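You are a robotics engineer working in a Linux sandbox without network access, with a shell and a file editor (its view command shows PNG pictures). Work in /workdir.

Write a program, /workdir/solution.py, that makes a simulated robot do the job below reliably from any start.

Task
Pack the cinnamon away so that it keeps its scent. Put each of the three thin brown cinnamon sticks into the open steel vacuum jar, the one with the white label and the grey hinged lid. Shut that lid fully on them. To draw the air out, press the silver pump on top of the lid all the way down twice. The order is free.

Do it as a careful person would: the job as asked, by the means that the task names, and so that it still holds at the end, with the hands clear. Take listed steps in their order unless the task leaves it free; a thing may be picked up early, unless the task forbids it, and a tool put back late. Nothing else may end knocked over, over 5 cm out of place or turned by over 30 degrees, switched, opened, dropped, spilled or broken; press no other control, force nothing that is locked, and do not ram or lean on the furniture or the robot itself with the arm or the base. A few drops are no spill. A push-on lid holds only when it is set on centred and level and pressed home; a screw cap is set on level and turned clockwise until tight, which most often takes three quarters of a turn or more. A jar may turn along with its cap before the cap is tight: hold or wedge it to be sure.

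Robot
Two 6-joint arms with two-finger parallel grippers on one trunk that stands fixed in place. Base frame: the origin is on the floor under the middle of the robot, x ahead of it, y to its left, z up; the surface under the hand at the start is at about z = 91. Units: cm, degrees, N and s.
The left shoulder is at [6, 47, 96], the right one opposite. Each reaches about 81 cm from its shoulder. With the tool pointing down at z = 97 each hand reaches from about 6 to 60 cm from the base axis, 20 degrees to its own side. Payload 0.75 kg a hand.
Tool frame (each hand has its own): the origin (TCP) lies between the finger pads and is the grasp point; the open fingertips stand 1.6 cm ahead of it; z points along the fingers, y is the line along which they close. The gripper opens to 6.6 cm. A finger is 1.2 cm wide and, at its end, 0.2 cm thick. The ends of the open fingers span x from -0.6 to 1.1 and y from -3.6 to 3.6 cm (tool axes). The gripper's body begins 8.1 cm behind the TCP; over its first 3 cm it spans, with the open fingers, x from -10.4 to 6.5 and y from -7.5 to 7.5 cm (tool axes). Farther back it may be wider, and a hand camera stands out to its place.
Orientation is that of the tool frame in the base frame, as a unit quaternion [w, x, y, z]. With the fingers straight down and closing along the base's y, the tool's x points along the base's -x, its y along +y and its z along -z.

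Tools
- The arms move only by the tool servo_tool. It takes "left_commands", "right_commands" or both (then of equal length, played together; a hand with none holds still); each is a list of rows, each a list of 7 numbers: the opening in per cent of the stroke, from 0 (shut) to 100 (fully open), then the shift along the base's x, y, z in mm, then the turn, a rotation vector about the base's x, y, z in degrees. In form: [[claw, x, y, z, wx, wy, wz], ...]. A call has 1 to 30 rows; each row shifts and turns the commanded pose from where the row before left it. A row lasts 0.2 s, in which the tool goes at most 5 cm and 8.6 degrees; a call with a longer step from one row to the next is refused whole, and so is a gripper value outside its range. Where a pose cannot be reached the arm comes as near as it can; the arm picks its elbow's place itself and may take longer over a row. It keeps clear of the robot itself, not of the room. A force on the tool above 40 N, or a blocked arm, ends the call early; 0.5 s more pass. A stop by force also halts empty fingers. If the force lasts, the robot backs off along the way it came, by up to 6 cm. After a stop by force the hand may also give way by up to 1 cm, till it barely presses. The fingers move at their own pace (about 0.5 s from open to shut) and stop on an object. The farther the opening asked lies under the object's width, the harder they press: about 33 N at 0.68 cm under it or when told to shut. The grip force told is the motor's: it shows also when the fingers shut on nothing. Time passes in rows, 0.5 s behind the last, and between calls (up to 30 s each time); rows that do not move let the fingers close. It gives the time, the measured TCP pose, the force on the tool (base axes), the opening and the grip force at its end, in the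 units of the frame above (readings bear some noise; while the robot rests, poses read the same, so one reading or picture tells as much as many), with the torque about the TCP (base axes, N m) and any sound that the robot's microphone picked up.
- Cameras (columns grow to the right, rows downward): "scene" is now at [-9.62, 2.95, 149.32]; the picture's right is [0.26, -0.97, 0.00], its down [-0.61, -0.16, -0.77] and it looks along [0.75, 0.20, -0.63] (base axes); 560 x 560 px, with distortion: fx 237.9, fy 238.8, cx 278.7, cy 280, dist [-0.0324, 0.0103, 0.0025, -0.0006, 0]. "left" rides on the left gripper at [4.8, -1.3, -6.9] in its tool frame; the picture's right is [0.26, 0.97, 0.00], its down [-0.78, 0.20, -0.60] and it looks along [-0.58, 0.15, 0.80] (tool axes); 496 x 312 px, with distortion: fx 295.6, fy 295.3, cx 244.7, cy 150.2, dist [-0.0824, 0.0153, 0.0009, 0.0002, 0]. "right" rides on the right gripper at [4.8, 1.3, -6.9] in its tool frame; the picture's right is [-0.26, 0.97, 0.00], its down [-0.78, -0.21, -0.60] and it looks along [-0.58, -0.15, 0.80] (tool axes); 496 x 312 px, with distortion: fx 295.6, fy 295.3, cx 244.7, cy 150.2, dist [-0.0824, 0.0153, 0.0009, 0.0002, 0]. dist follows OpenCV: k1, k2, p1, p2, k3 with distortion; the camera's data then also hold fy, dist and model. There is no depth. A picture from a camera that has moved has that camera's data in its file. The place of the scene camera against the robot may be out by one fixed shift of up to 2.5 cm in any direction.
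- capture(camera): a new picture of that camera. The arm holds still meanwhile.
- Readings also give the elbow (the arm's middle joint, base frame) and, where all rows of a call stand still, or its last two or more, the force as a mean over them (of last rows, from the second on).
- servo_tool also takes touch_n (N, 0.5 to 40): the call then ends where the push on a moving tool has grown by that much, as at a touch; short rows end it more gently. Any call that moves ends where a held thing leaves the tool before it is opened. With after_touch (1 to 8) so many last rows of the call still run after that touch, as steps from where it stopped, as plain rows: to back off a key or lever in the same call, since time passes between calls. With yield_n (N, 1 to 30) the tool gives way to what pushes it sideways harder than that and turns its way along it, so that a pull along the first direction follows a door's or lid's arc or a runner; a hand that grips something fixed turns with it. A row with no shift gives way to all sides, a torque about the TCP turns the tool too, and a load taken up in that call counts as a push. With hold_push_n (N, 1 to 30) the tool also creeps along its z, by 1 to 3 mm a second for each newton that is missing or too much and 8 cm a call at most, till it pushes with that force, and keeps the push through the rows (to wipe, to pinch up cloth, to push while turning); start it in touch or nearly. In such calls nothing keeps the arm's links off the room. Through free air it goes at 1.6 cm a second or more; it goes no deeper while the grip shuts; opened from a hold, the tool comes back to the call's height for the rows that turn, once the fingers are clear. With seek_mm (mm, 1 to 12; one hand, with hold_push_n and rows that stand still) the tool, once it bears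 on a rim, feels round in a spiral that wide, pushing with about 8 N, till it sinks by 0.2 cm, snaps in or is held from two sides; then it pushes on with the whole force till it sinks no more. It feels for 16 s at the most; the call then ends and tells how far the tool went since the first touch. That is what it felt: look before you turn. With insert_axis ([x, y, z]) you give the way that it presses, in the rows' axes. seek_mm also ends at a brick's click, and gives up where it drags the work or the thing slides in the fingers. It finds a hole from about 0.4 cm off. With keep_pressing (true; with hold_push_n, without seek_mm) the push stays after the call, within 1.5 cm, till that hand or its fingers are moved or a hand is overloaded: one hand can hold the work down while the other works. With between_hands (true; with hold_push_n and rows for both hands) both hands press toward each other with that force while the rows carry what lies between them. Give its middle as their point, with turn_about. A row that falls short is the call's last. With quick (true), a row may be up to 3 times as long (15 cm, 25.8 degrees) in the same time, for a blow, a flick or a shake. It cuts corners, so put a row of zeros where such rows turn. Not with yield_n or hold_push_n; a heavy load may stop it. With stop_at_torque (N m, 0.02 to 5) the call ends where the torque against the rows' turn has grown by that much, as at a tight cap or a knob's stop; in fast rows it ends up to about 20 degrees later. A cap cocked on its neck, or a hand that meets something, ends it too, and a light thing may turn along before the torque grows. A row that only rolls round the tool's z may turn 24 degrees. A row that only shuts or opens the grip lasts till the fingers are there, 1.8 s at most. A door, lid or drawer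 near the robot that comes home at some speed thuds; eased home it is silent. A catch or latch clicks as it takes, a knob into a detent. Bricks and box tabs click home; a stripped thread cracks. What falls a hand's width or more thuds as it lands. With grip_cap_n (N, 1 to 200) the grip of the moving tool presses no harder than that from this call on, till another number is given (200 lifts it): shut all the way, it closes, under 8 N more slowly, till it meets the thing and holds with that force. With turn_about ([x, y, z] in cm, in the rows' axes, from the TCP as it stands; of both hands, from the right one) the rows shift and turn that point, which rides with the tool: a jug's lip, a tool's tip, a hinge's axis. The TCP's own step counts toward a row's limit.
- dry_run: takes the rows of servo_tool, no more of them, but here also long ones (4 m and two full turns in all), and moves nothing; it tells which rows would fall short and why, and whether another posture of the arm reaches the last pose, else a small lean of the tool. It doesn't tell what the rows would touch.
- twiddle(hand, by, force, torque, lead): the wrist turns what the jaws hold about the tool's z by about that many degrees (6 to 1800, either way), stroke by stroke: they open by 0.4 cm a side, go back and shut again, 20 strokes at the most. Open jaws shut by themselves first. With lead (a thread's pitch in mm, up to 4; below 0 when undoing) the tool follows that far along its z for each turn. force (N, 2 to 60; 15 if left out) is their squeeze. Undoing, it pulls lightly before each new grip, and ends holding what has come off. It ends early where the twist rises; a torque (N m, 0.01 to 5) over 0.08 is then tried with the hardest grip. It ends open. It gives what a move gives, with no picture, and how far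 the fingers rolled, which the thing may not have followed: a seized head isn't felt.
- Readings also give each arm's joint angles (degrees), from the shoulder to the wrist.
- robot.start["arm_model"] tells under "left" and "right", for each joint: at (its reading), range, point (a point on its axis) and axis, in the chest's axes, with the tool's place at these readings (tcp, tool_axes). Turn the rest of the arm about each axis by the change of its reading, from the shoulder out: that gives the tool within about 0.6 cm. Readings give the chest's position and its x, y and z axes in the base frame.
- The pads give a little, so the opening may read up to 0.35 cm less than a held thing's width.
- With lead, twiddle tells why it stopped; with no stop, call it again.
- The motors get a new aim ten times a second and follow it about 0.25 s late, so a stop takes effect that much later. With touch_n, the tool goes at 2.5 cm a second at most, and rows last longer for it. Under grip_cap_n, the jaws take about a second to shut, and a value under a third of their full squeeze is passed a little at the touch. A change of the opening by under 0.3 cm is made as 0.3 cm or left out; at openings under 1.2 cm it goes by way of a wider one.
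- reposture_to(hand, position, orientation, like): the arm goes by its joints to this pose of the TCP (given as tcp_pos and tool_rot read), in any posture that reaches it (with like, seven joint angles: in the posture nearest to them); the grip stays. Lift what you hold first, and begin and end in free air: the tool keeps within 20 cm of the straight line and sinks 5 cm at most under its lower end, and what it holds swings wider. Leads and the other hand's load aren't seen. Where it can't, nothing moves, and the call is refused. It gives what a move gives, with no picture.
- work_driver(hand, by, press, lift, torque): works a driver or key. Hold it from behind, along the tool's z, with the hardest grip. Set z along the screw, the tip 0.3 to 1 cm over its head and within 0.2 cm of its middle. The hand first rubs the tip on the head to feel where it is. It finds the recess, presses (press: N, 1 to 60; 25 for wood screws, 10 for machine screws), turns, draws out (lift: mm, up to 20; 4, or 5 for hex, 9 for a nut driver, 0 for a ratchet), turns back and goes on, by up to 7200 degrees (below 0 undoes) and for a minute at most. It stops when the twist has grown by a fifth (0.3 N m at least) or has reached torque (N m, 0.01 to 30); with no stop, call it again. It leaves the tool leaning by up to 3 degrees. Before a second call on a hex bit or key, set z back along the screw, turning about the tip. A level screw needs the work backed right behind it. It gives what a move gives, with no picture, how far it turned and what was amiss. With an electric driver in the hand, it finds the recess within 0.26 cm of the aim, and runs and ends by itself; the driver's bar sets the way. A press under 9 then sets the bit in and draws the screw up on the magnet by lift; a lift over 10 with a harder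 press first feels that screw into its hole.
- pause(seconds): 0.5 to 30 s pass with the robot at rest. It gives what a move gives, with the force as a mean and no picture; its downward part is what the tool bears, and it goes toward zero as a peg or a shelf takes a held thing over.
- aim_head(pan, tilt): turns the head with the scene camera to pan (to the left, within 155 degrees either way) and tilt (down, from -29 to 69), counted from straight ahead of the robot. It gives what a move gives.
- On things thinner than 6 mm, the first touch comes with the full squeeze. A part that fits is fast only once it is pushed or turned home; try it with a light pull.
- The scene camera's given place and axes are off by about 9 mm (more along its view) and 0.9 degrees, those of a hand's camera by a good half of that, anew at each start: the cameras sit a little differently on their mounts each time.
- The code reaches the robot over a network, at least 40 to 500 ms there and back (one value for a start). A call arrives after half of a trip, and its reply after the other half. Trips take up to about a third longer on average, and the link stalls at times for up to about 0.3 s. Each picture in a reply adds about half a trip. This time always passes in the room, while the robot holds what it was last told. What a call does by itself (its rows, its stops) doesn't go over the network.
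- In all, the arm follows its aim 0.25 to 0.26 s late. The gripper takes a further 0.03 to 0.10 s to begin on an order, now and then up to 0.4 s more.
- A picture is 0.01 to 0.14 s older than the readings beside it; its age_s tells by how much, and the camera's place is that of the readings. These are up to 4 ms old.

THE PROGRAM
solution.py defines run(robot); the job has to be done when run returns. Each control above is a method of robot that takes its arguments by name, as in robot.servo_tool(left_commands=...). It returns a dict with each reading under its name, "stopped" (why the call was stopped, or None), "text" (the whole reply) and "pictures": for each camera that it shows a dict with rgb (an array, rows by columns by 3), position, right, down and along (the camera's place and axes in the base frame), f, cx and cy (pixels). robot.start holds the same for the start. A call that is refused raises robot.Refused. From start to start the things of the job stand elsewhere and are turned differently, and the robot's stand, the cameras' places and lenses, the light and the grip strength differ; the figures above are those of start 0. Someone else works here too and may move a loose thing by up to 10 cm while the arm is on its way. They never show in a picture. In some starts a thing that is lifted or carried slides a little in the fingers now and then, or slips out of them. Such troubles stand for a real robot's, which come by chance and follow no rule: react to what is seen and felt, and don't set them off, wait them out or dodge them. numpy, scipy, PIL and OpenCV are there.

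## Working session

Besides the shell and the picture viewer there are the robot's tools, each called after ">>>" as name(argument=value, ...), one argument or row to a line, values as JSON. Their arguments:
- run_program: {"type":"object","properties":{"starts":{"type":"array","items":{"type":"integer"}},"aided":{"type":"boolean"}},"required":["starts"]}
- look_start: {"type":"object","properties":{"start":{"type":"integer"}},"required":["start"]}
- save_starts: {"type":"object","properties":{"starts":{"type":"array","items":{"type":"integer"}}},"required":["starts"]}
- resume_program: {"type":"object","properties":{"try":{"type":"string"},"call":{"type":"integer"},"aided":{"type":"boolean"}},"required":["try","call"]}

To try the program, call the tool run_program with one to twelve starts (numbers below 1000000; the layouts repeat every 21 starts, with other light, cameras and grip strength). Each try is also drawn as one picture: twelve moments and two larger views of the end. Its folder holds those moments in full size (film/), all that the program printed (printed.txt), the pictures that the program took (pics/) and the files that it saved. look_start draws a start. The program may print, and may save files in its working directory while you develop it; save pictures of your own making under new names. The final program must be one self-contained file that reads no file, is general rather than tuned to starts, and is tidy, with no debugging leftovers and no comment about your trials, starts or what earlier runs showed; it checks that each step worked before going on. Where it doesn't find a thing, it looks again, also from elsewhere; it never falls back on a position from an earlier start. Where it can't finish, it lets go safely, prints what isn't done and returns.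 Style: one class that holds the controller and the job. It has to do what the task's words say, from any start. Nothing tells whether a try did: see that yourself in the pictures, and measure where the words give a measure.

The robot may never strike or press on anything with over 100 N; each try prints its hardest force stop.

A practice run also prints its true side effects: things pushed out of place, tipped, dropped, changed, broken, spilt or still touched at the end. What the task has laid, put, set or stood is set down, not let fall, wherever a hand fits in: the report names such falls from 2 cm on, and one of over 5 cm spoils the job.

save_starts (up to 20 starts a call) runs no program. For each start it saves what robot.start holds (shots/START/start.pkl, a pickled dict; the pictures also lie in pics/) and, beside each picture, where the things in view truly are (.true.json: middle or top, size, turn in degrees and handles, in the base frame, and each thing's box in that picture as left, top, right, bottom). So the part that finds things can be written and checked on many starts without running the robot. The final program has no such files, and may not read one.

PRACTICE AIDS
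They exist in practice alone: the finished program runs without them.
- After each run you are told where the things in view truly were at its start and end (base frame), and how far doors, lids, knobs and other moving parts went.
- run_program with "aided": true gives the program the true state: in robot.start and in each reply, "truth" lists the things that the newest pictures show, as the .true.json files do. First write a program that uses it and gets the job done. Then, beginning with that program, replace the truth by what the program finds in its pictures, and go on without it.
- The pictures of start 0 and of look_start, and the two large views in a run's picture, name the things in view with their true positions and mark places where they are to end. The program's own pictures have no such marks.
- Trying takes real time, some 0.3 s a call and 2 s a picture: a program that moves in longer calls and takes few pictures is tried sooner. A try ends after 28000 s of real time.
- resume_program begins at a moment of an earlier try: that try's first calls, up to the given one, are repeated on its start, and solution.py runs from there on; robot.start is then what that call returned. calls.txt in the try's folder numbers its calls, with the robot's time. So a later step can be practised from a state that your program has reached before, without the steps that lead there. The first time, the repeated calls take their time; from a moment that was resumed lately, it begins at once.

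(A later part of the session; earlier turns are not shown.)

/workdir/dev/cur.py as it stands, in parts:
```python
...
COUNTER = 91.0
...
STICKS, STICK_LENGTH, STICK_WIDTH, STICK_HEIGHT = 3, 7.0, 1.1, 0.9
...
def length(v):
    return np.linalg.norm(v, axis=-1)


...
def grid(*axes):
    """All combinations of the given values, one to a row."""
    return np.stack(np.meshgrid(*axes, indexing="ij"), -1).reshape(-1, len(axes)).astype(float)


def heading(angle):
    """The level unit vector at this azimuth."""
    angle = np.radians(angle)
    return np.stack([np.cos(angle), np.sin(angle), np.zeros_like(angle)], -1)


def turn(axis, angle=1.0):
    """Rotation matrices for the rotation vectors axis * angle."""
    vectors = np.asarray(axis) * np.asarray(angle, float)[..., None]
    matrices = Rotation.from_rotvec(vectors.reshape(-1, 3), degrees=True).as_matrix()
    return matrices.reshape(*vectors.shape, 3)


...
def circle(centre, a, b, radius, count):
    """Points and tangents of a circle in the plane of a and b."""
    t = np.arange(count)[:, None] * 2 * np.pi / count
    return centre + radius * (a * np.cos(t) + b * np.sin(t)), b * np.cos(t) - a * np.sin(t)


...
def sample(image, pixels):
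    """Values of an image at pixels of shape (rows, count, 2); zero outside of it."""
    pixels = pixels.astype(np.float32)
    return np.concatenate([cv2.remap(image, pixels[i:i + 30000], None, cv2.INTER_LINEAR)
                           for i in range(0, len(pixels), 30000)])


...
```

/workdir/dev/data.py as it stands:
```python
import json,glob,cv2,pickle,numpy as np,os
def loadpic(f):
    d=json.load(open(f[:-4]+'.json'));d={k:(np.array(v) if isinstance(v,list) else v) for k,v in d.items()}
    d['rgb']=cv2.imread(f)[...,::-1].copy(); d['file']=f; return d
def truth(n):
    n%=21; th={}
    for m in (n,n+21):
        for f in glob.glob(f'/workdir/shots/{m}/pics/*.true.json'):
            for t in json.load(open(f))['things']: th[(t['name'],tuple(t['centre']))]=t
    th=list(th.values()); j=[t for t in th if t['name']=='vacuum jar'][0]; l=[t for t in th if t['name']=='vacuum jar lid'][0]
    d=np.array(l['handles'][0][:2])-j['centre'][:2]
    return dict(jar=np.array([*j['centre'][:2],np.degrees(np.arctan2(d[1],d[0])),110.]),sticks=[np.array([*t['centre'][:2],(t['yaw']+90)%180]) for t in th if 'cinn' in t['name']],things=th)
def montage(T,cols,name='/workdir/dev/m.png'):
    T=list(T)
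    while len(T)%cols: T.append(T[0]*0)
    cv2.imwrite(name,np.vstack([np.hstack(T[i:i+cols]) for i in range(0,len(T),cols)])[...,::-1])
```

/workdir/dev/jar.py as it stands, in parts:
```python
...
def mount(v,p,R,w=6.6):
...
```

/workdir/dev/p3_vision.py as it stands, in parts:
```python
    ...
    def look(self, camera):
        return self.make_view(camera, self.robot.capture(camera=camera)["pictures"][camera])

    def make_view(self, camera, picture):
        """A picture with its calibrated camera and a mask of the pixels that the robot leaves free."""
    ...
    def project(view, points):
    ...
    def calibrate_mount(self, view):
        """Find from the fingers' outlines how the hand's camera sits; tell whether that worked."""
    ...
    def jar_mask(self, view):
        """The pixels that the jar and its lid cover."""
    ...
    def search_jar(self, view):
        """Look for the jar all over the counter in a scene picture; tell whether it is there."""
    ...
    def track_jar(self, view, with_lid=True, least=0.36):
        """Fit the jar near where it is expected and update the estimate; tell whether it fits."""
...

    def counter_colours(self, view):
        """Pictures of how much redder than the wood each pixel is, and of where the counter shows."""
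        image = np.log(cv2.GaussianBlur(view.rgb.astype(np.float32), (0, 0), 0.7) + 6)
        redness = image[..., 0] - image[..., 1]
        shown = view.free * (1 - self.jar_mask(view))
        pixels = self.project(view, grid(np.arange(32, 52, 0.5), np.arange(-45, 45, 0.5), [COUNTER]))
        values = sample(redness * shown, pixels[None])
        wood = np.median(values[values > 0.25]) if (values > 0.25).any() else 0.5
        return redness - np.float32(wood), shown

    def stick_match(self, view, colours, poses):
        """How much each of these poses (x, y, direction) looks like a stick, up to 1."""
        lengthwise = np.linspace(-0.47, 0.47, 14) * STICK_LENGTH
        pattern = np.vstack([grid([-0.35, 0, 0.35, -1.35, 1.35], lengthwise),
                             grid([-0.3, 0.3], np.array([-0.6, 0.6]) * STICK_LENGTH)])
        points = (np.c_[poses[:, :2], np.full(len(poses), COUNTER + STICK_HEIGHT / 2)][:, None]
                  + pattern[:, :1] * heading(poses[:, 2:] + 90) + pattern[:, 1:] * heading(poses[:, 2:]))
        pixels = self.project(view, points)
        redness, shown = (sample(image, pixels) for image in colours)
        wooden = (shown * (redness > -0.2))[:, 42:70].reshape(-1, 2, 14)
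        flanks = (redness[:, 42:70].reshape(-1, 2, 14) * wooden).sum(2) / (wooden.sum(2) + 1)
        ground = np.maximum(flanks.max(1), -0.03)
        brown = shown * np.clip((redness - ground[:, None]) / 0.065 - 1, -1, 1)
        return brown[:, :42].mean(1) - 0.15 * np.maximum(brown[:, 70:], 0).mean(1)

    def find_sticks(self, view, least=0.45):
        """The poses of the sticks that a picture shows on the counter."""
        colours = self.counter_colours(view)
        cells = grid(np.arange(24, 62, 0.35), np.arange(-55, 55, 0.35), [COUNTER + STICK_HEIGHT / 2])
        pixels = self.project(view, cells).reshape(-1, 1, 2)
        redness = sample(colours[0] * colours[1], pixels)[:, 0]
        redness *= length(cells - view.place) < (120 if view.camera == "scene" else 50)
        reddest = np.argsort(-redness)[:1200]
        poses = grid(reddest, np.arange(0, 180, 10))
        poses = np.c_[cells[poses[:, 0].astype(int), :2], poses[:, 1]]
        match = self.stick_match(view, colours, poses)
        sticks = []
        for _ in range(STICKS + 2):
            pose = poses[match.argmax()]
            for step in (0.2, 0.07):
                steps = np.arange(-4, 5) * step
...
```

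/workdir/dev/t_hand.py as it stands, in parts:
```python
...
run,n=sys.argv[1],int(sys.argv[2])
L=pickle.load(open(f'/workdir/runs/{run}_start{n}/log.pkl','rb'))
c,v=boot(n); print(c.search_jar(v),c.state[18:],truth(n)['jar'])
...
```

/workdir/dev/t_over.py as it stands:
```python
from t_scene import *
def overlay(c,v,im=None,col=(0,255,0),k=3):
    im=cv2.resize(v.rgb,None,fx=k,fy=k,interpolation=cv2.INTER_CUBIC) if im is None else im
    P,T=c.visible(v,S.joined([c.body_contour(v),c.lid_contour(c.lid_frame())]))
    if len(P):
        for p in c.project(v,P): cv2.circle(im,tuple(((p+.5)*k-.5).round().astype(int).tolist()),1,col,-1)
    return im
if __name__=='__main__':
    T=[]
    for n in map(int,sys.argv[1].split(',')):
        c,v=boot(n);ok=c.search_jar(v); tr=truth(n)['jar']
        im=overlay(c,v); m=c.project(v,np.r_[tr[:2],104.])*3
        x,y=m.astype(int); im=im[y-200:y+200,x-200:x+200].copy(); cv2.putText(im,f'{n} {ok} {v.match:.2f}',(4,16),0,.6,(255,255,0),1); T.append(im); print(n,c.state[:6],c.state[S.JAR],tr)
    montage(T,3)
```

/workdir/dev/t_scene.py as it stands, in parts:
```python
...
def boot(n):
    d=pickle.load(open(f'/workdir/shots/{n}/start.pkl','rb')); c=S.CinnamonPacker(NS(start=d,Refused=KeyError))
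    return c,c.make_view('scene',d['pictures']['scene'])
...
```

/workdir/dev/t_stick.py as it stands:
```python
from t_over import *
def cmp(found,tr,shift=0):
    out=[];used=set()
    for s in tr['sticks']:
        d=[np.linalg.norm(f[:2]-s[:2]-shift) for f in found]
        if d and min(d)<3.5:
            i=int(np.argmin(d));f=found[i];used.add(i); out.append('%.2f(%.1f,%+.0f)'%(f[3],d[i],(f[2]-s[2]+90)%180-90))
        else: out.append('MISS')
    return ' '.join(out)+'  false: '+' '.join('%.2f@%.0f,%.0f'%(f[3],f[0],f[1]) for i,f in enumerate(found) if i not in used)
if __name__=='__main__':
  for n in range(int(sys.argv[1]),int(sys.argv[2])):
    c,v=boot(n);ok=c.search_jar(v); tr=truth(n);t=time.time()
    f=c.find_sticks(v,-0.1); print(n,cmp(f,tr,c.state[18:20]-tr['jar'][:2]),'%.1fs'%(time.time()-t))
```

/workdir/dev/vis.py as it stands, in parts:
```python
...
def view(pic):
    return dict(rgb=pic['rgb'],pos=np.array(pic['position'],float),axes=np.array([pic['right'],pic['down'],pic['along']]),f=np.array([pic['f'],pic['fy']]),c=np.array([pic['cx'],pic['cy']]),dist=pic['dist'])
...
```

View /workdir/dev/m.png

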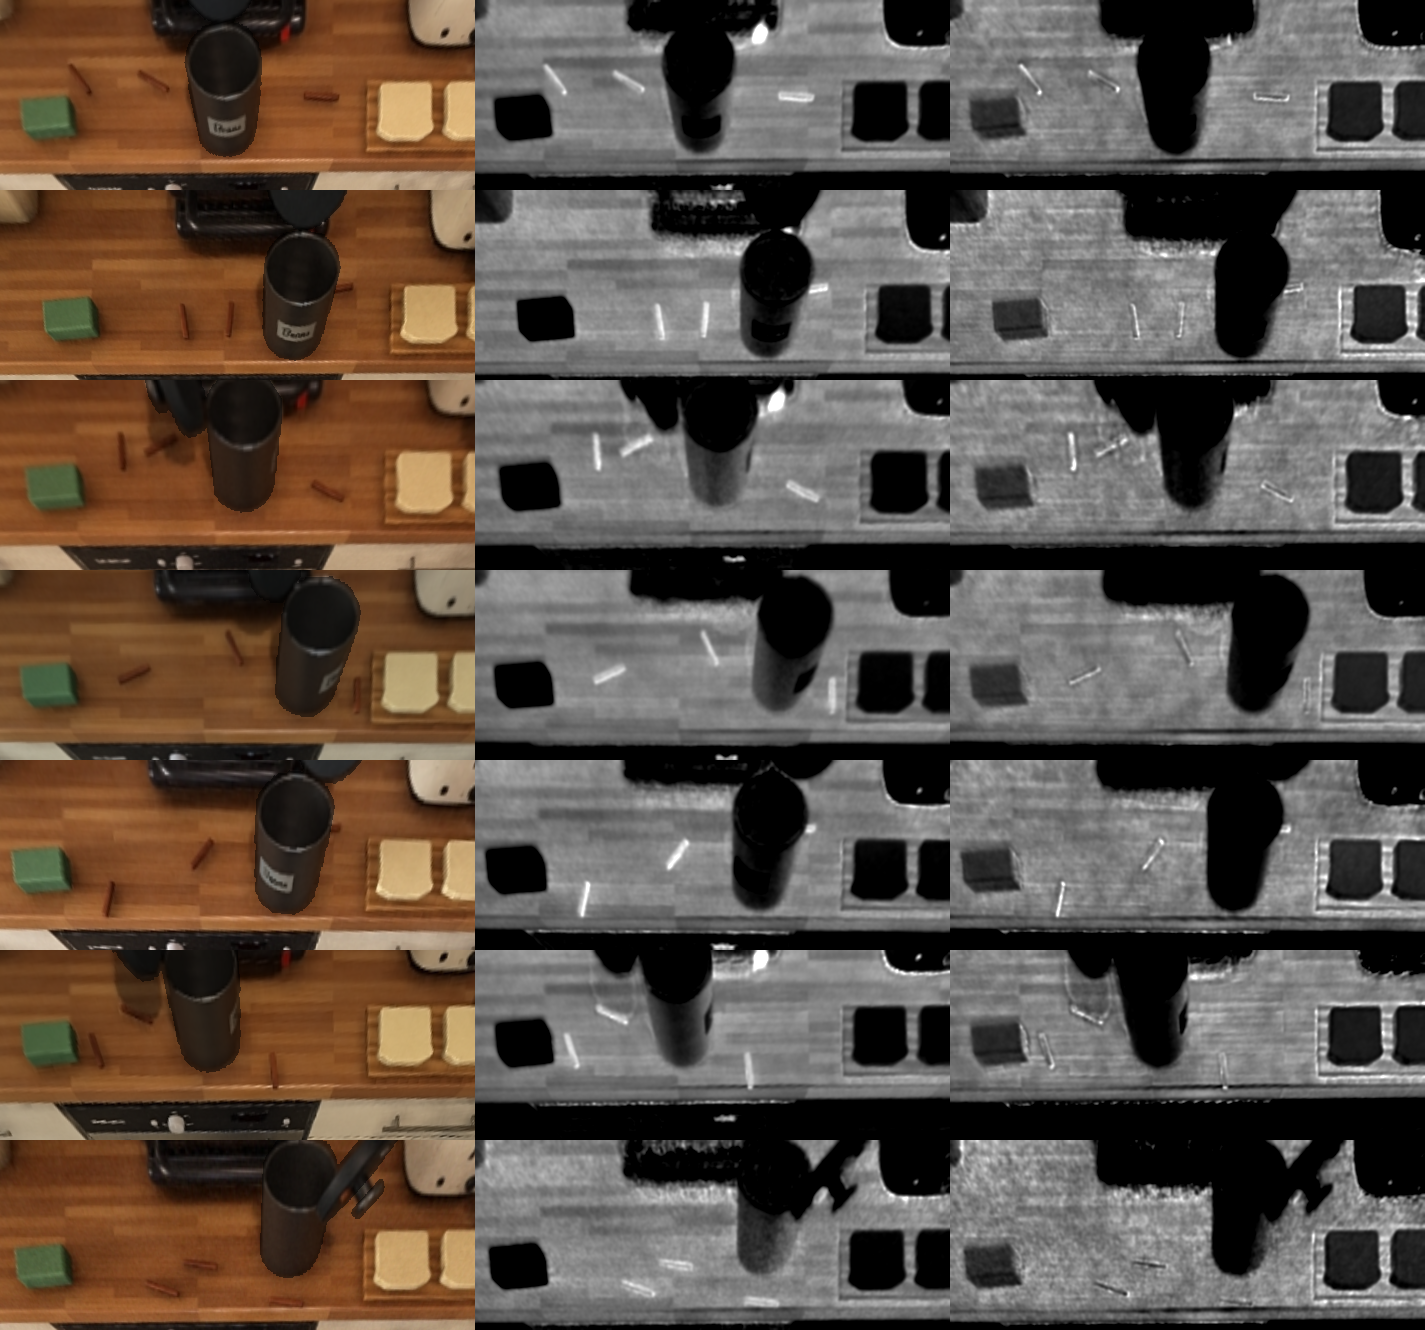

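```bash
cd /workdir; cat >> dev/data.py <<'E'
def scatter(x,y,t,name):
    im=np.full((400,500,3),255,np.uint8); f=lambda v,a,n:(20+(v-a.min())/(np.ptp(a)+1e-9)*(n-40))
    for a,ax in((x,0),(y,1)):
        for g in np.arange(np.ceil(a.min()*10),a.max()*10)/10:
            if ax==0: u=int(f(g,x,500)); cv2.line(im,(u,0),(u,400),(220,)*3); cv2.putText(im,'%.1f'%g,(u,395),0,.35,(0,0,0))
            else: u=400-int(f(g,y,400)); cv2.line(im,(0,u),(500,u),(220,)*3); cv2.putText(im,'%.1f'%g,(0,u),0,.35,(0,0,0))
    for a,b,k in zip(f(x,x,500),400-f(y,y,400),t): cv2.circle(im,(int(a),int(b)),2,(0,160,0) if k else (255,0,0),-1)
    cv2.putText(im,name,(40,14),0,.5,(0,0,255)); return im
E
cat > /tmp/pl.py <<'E'
import sys; sys.path.insert(0,'/workdir/dev')
from data import *
R=np.load('/tmp/feat.npy');t=R[:,0]>0; I,A,B,E1,E2,W=[R[:,3+3*i:6+3*i] for i in range(6)];T=[]
def sc(k,x,y,n): T.append(scatter(x,y,t,n))
sc(0,I[:,0],I[:,1],'inner red vs bright'); sc(1,I[:,0]-np.maximum(A[:,0],B[:,0]),I[:,1]-np.minimum(A[:,1],B[:,1]),'contrast')
sc(2,I[:,0]-np.maximum(E1[:,0],E2[:,0]),I[:,1]-np.minimum(E1[:,1],E2[:,1]),'ends'); sc(3,I[:,0],I[:,2],'red vs g-b'); sc(4,W[:,0],W[:,1],'wood'); sc(5,np.minimum(A[:,0],B[:,0]),np.minimum(A[:,1],B[:,1]),'flanks')
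montage(T,3)
E
python3 /tmp/pl.py
```

```text
(no output)
```

View /workdir/dev/m.png

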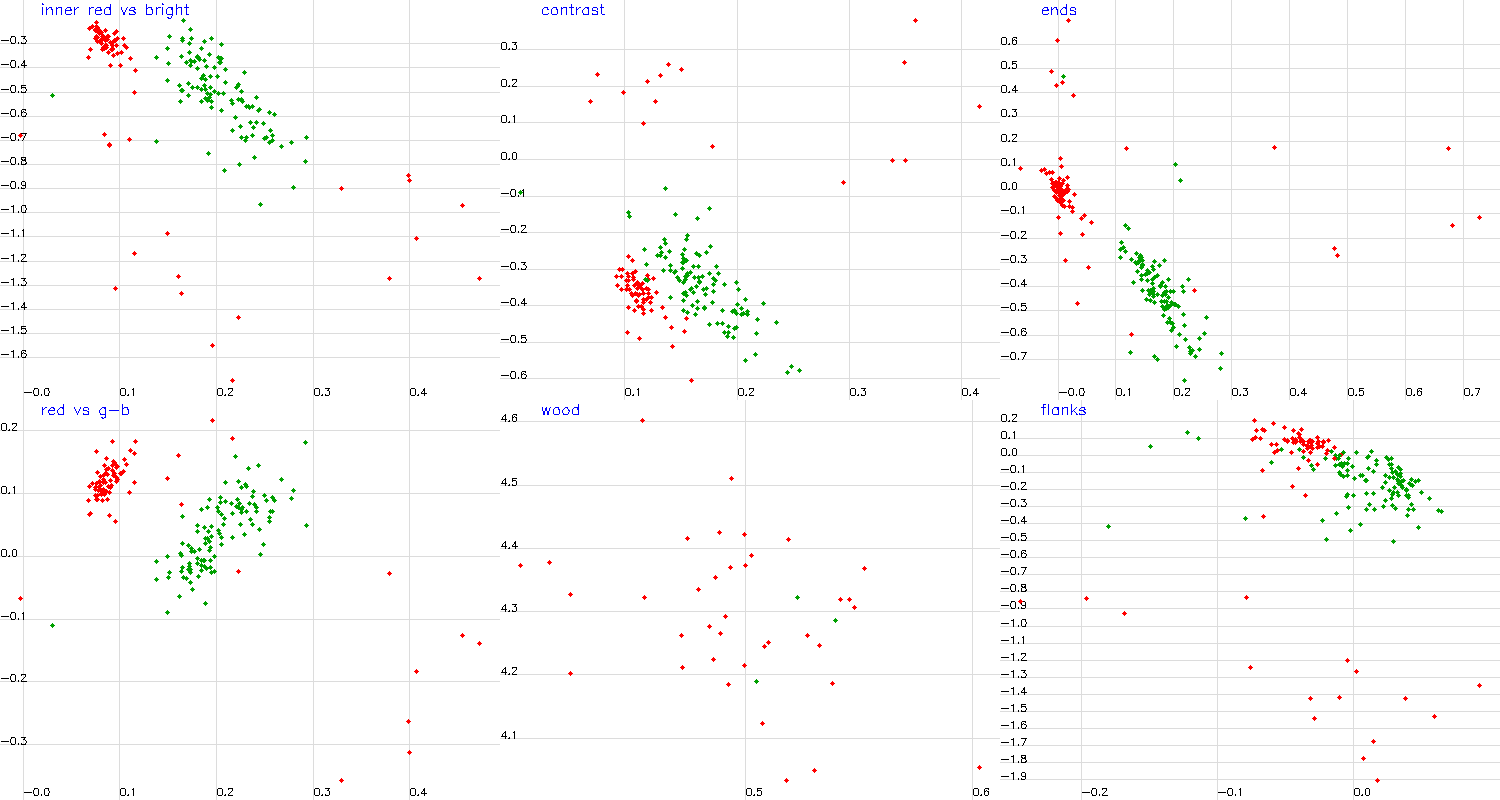

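```bash
cd /workdir; python3 - <<'E'
s=open('dev/p3_vision.py').read()
i=s.index("    def counter_colours")
s=s[:i]+'''    def counter_colours(self, view):
        """Pictures of the redness against the wood, of what looks like wood, of what isn't hidden."""
        image = np.log(cv2.GaussianBlur(view.rgb.astype(np.float32), (0, 0), 0.7) + 6)
        shown = view.free * (1 - self.jar_mask(view))
        pixels = self.project(view, grid(np.arange(32, 52, 0.5), np.arange(-45, 45, 0.5), [COUNTER]))
        colours = sample(image * shown[..., None], pixels[None])[0]
        colours = colours[colours[:, 0] - colours[:, 1] > 0.28]
        image -= np.median(colours, 0) if len(colours) else (4.8, 4.3, 3.7)
        red, green, blue = np.moveaxis(image, -1, 0)
        wooden = (red - green > -0.2) & (green > -0.85)
        return red - 1.3 * green + 0.3 * blue, wooden.astype(np.float32), shown

    def stick_match(self, view, colours, poses):
        """How much each of these poses (x, y, direction) looks like a stick, up to 1."""
        lengthwise = np.linspace(-0.47, 0.47, 14) * STICK_LENGTH
        pattern = np.vstack([grid([-0.35, 0, 0.35, -1.4, 1.4], lengthwise),
                             grid([-0.2, 0.2], np.array([-0.7, -0.59, 0.59, 0.7]) * STICK_LENGTH)])
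        body, flanks, ends = slice(0, 42), slice(42, 70), slice(70, None)
        points = (np.c_[poses[:, :2], np.full(len(poses), COUNTER + STICK_HEIGHT / 2)][:, None]
                  + pattern[:, :1] * heading(poses[:, 2:] + 90) + pattern[:, 1:] * heading(poses[:, 2:]))
        pixels = self.project(view, points)
        redness, wooden, shown = (sample(image, pixels) for image in colours)
        wood = (shown * wooden)[:, flanks].reshape(-1, 2, 14)
        ground = ((redness[:, flanks].reshape(-1, 2, 14) * wood).sum(2) / (wood.sum(2) + 1)).max(1)
        brown = shown * np.clip((redness - np.maximum(ground, 0)[:, None]) / 0.06 - 1, -1, 1)
        return (brown[:, body].mean(1) - 0.4 * np.maximum(brown[:, ends], 0).mean(1)
                - 0.8 * (shown * (1 - wooden))[:, flanks].mean(1))

    def find_sticks(self, view, least=0.45):
        """The poses of the sticks that a picture shows on the counter, each with its match."""
        colours = self.counter_colours(view)
        cells = grid(np.arange(24, 62, 0.35), np.arange(-55, 55, 0.35), [COUNTER + STICK_HEIGHT / 2])
        pixels = self.project(view, cells).reshape(-1, 1, 2)
        amid_wood = cv2.GaussianBlur(colours[1], (0, 0), 5) > 0.4
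        redness = sample(colours[0] * colours[2] * amid_wood, pixels)[:, 0]
        redness *= length(cells - view.place) < (120 if view.camera == "scene" else 50)
        poses = grid(np.argsort(-redness)[:1200], np.arange(0, 180, 10))
        poses = np.c_[cells[poses[:, 0].astype(int), :2], poses[:, 1]]
        match = self.stick_match(view, colours, poses)
        sticks = []
        for _ in range(STICKS + 2):
            pose = poses[match.argmax()]
            for step in (0.2, 0.07):
                steps = np.arange(-4, 5) * step
                trials = pose + grid(steps, steps, 12 * steps)
                scores = self.stick_match(view, colours, trials)
                pose = trials[scores > scores.max() - 0.02].mean(0)
            offset = np.c_[poses[:, :2] - pose[:2], np.zeros(len(poses))] @ turn(Z, pose[2])
            match[(np.abs(offset[:, 0]) < 5.0) & (np.abs(offset[:, 1]) < 1.4)] = -9
            if scores.max() > least:
                sticks.append(np.r_[pose, scores.max()])
        return sticks
'''
open('dev/p3_vision.py','w').write(s)
E
cat dev/p1_head.py dev/p3_vision.py > dev/cur.py; OMP_NUM_THREADS=1 timeout 500 python3 dev/t_stick.py 0 40
```

```text
0 0.92(0.5,-1) 0.82(1.0,+1) 0.93(0.2,+1)  false: 0.13@53,-5 -0.05@52,13 0.5s
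1 0.94(0.3,-1) 0.95(0.3,+1) 1.00(0.3,-0)  false: 0.22@54,-6 0.3s
2 0.98(0.2,+2) 0.92(0.4,-0) 0.99(0.5,-2)  false: 0.35@53,6 0.31@53,-37 0.4s
3 0.96(0.5,+0) 0.96(0.6,+2) 0.47(0.8,+3)  false: 0.29@50,0 0.10@42,-3 0.3s
4 0.83(0.7,-1) 0.98(0.7,-0) 0.93(0.1,-1)  false: 0.35@53,-7 0.07@43,7 0.4s
5 0.97(0.5,+0) 0.85(0.3,-0) 0.92(0.2,+1)  false: 0.05@47,-6 -0.09@36,-32 0.3s
6 0.98(0.1,+1) 0.86(0.1,+1) 0.96(0.0,-2)  false: -0.10@35,26 0.4s
7 0.89(0.7,+2) 0.91(0.5,+1) 0.95(0.3,+2)  false: 0.18@56,-9 0.07@33,-53 0.3s
8 0.93(0.1,-3) 0.87(0.2,-0) 0.91(0.1,-0)  false: -0.07@53,7 0.4s
9 0.82(0.2,+2) 0.96(0.3,+1) 0.98(0.3,-0)  false: 0.44@45,14 0.04@58,18 0.3s
10 0.92(0.8,+3) 0.85(0.4,+1) 0.81(0.4,-0)  false:  0.4s
11 0.96(0.5,-1) 0.93(0.4,+0) 0.94(0.2,+0)  false: 0.12@52,2 -0.05@31,-31 0.3s
12 0.93(0.0,+2) 0.98(0.3,+1) 0.19(1.0,+22)  false: 0.29@53,3 0.08@46,-1 0.3s
13 0.97(0.5,-1) 0.92(0.3,-3) 0.95(0.3,-2)  false: 0.07@53,-18 -0.02@54,-26 0.3s
14 0.92(0.2,-1) 0.91(0.2,+3) 0.81(0.1,+2)  false: 0.33@51,14 0.16@51,1 0.3s
15 0.92(0.5,+2) 0.91(0.6,-1) 0.93(0.3,-0)  false: 0.14@56,2 0.12@59,-6 0.3s
16 0.96(0.7,-2) 0.92(0.6,+1) 0.97(0.1,-1)  false: 0.17@53,-1 0.25@39,-0 0.3s
17 0.87(0.5,+1) 0.96(0.4,+3) 0.65(0.4,+1)  false: 0.12@55,-19 -0.04@31,-44 0.3s
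18 0.89(0.2,+0) 0.98(0.2,-0) 0.95(0.1,-1)  false: -0.03@53,-17 -0.02@50,-7 0.4s
19 0.95(0.6,-1) 0.99(0.3,+0) 0.99(0.1,-0)  false: 0.46@58,10 0.35@57,19 0.4s
20 0.84(0.8,-1) 0.76(0.5,-2) 0.94(0.2,+3)  false: 0.23@49,-2 0.12@50,11 0.4s
21 0.98(0.3,-3) 0.85(0.4,-1) 0.54(0.1,-0)  false: 0.18@55,-6 -0.08@56,-8 0.3s
22 0.93(0.1,-2) 0.91(0.4,-0) 0.96(0.2,-1)  false: 0.32@55,-8 0.00@46,-7 0.4s
23 0.94(0.2,+1) 0.97(0.3,-1) 1.00(0.4,-2)  false: 0.11@45,-2 0.10@53,4 0.4s
24 0.90(0.3,+1) 0.91(0.5,+2) 0.33(1.4,+23)  false: 0.09@52,-3 -0.07@52,7 0.4s
25 0.85(0.5,-3) 0.94(0.8,+2) 0.95(0.3,-0)  false: 0.34@54,-7 0.10@44,9 0.3s
26 1.00(0.1,-0) 0.91(0.2,+1) 1.00(0.2,-2)  false: 0.28@58,11 -0.07@36,-31 0.4s
27 0.99(0.4,+2) 0.94(1.1,+1) 0.97(0.2,-1)  false: 0.45@52,3 0.45@52,13 0.3s
28 0.99(0.6,-0) 0.96(0.5,-1) 0.92(0.3,-0)  false: 0.08@31,-48 0.04@55,-12 0.4s
29 0.98(0.3,+1) 0.88(0.7,+0) 0.91(0.5,+2)  false: 0.15@55,2 0.4s
30 0.83(0.1,+0) 0.95(0.4,-1) 0.98(0.1,-0)  false:  0.4s
31 0.95(0.7,+3) 0.91(0.4,+1) 0.72(0.1,-1)  false: 0.21@54,13 -0.10@44,-49 0.3s
32 0.97(0.5,-1) 0.94(0.4,-0) 0.98(0.4,-1)  false: 0.05@54,-3 -0.07@37,2 0.4s
33 0.96(0.4,+0) 1.00(0.8,+1) 0.25(1.8,+34)  false: 0.27@53,1 0.23@53,10 0.3s
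34 0.92(0.5,+1) 0.94(0.4,-1) 0.99(0.7,-2)  false: 0.31@33,-51 0.30@55,-22 0.4s
35 0.96(0.3,-1) 0.95(0.4,+2) 0.96(0.0,+1)  false: -0.03@51,2 0.3s
36 0.93(0.1,+2) 0.81(0.1,+1) 0.93(0.3,+1)  false: 0.15@58,1 0.05@61,-7 0.4s
37 0.97(0.6,-0) 0.93(0.4,-1) 0.98(0.5,+0)  false: 0.08@52,0 -0.04@50,-30 0.3s
38 0.91(0.3,+2) 0.96(0.5,+3) 0.84(0.2,-2)  false: 0.14@32,-48 0.14@55,-16 0.4s
39 0.93(0.4,+2) 0.98(0.4,-0) 0.97(0.3,+0)  false: 0.45@52,-12 0.34@53,-14 0.3s
```

```bash
cd /workdir; cat > dev/t_hand2.py <<'E'
from t_stick import *
run,n=sys.argv[1],int(sys.argv[2])
L=pickle.load(open(f'/workdir/runs/{run}_start{n}/log.pkl','rb'))
c,v=boot(n); print(c.search_jar(v),c.state[18:],truth(n)['jar'],truth(n)['sticks'])
for h in S.HANDS:
    print(h,c.calibrate_mount(c.make_view(h,c.robot.start['pictures'][h])),c.mount[h])
for l in L:
    c.reading=l['state']; v=c.make_view(l['cam'],l['pic']); c.track_jar(v)
print(c.state)
T=[]
for i,l in enumerate(L):
    if l['cam']=='scene': continue
    c.reading=l['state']; v=c.make_view(l['cam'],l['pic']); v.match=-1
    f=c.find_sticks(v,0.1); print(i,l['cam'],l['tag'],cmp(f,truth(n)))
    im=v.rgb.copy()
    for p in f:
        e=c.project(v,np.r_[p[:2],91.45]+np.array([[-3.5],[3.5]])*S.heading(p[2])).round().astype(int).tolist(); cv2.line(im,e[0],e[1],(0,255,0) if p[3]>.6 else (0,0,255),1)
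    cv2.putText(im,str(i),(4,16),0,.6,(255,255,0));T.append(im)
montage(T[:12],3)
E
OMP_NUM_THREADS=1 timeout 300 python3 dev/t_hand2.py 008 7; ls runs; OMP_NUM_THREADS=1 timeout 300 python3 dev/t_hand2.py 005 2
```

```text
True [42.02  1.23 96.08] [ 40.3   -0.8   95.66 110.  ] [array([45.7, 22.8,  3. ]), array([ 46.9,  15.1, 118. ]), array([ 37.9, -17.4,  62. ])]
left True [0.27 0.14 0.69]
right True [-0.66 -0.71  0.29]
[-1.14 -1.45 -0.11 -0.06  0.05 -0.5   2.68 -0.07 -0.09 -5.06 -2.5  -0.97 -0.9   0.27 -0.05  1.69 -0.04  0.   40.59 -0.77 95.48]
0 left home MISS MISS MISS  false: 
1 left jar MISS MISS 1.00(0.3,+5)  false: 0.34@40,-15
2 left jar MISS MISS 0.99(0.2,+7)  false: 0.18@61,17 0.18@41,-17
3 left jar MISS 0.30(2.2,-65) MISS  false: 0.32@46,13 0.10@52,9
4 left jar MISS MISS MISS  false: 
5 left jar MISS 0.40(0.6,-14) 1.00(0.6,+4)  false: 0.23@52,10
6 left jar MISS 0.44(1.1,-2) MISS  false: 0.41@54,-9 0.23@53,4
7 left jar MISS MISS 1.00(0.8,+4)  false: 0.28@52,10 0.19@40,-14
8 left half MISS MISS MISS  false: 
9 left 15 MISS MISS MISS  false: 
10 right home MISS MISS MISS  false: 0.19@31,-46
11 right jar MISS 0.35(0.7,-26) MISS  false: 0.23@46,-4 0.28@53,-4
12 right jar MISS MISS 0.28(0.9,+10)  false: 0.35@52,-5 0.21@46,-5
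13 right jar MISS MISS MISS  false: 
14 right jar 0.53(1.0,+19) 0.77(0.2,-4) MISS  false: 0.53@48,15 0.26@52,-4 0.14@58,-11
15 right jar MISS 0.39(0.9,-27) 0.88(0.3,+2)  false: 0.30@52,-11 0.24@52,-5 0.14@45,-5
16 right jar MISS 0.70(0.4,-4) MISS  false: 0.21@52,-7 0.29@49,14 0.32@47,13 0.17@46,-5
17 right jar MISS MISS 0.93(0.5,-1)  false: 
18 right half MISS MISS MISS  false: 0.32@51,-43 0.16@31,-47
19 right 15 MISS MISS MISS  false: 0.18@31,-46 0.10@45,-22
003_start2
004_start2
005_start2
006_start2
007_start5
008_start0
008_start14
008_start7
008_start9
True [38.75 -4.5  25.88] [ 38.    -7.3   24.74 110.  ] [array([ 43.1,  13. , 160. ]), array([32.8, 22.4, 40. ]), array([ 40.5, -19.1,  22. ])]
left True [-0.08 -0.14 -0.43]
right True [-0.64 -0.14  0.62]
[-0.2  -0.82  1.93 -0.22 -0.25 -0.32 -1.62 -0.02  0.08 -0.37  1.92  0.14  0.    0.    0.    0.    0.    0.   38.8  -5.74 25.76]
0 left high 0.33(1.9,-0) 0.71(1.5,+1) MISS  false: 0.15@53,33
1 left low MISS 0.92(1.5,+0) MISS  false: 
2 left 55 MISS 0.97(1.4,+1) MISS  false: 
3 left touch MISS 0.97(1.5,+1) MISS  false: 
4 left grip MISS 0.27(1.4,+1) MISS  false: 0.33@35,27
5 left lift MISS MISS MISS  false: 0.98@33,28 0.56@36,30 0.17@52,15 0.15@47,13 0.32@37,30
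6 left over MISS MISS MISS  false: 0.71@61,-29 0.46@59,-25 0.20@55,-4
8 left in MISS MISS MISS  false: 0.37@53,-1
10 left rel MISS MISS MISS  false: 0.31@53,-1
11 left after MISS MISS MISS  false: 
```

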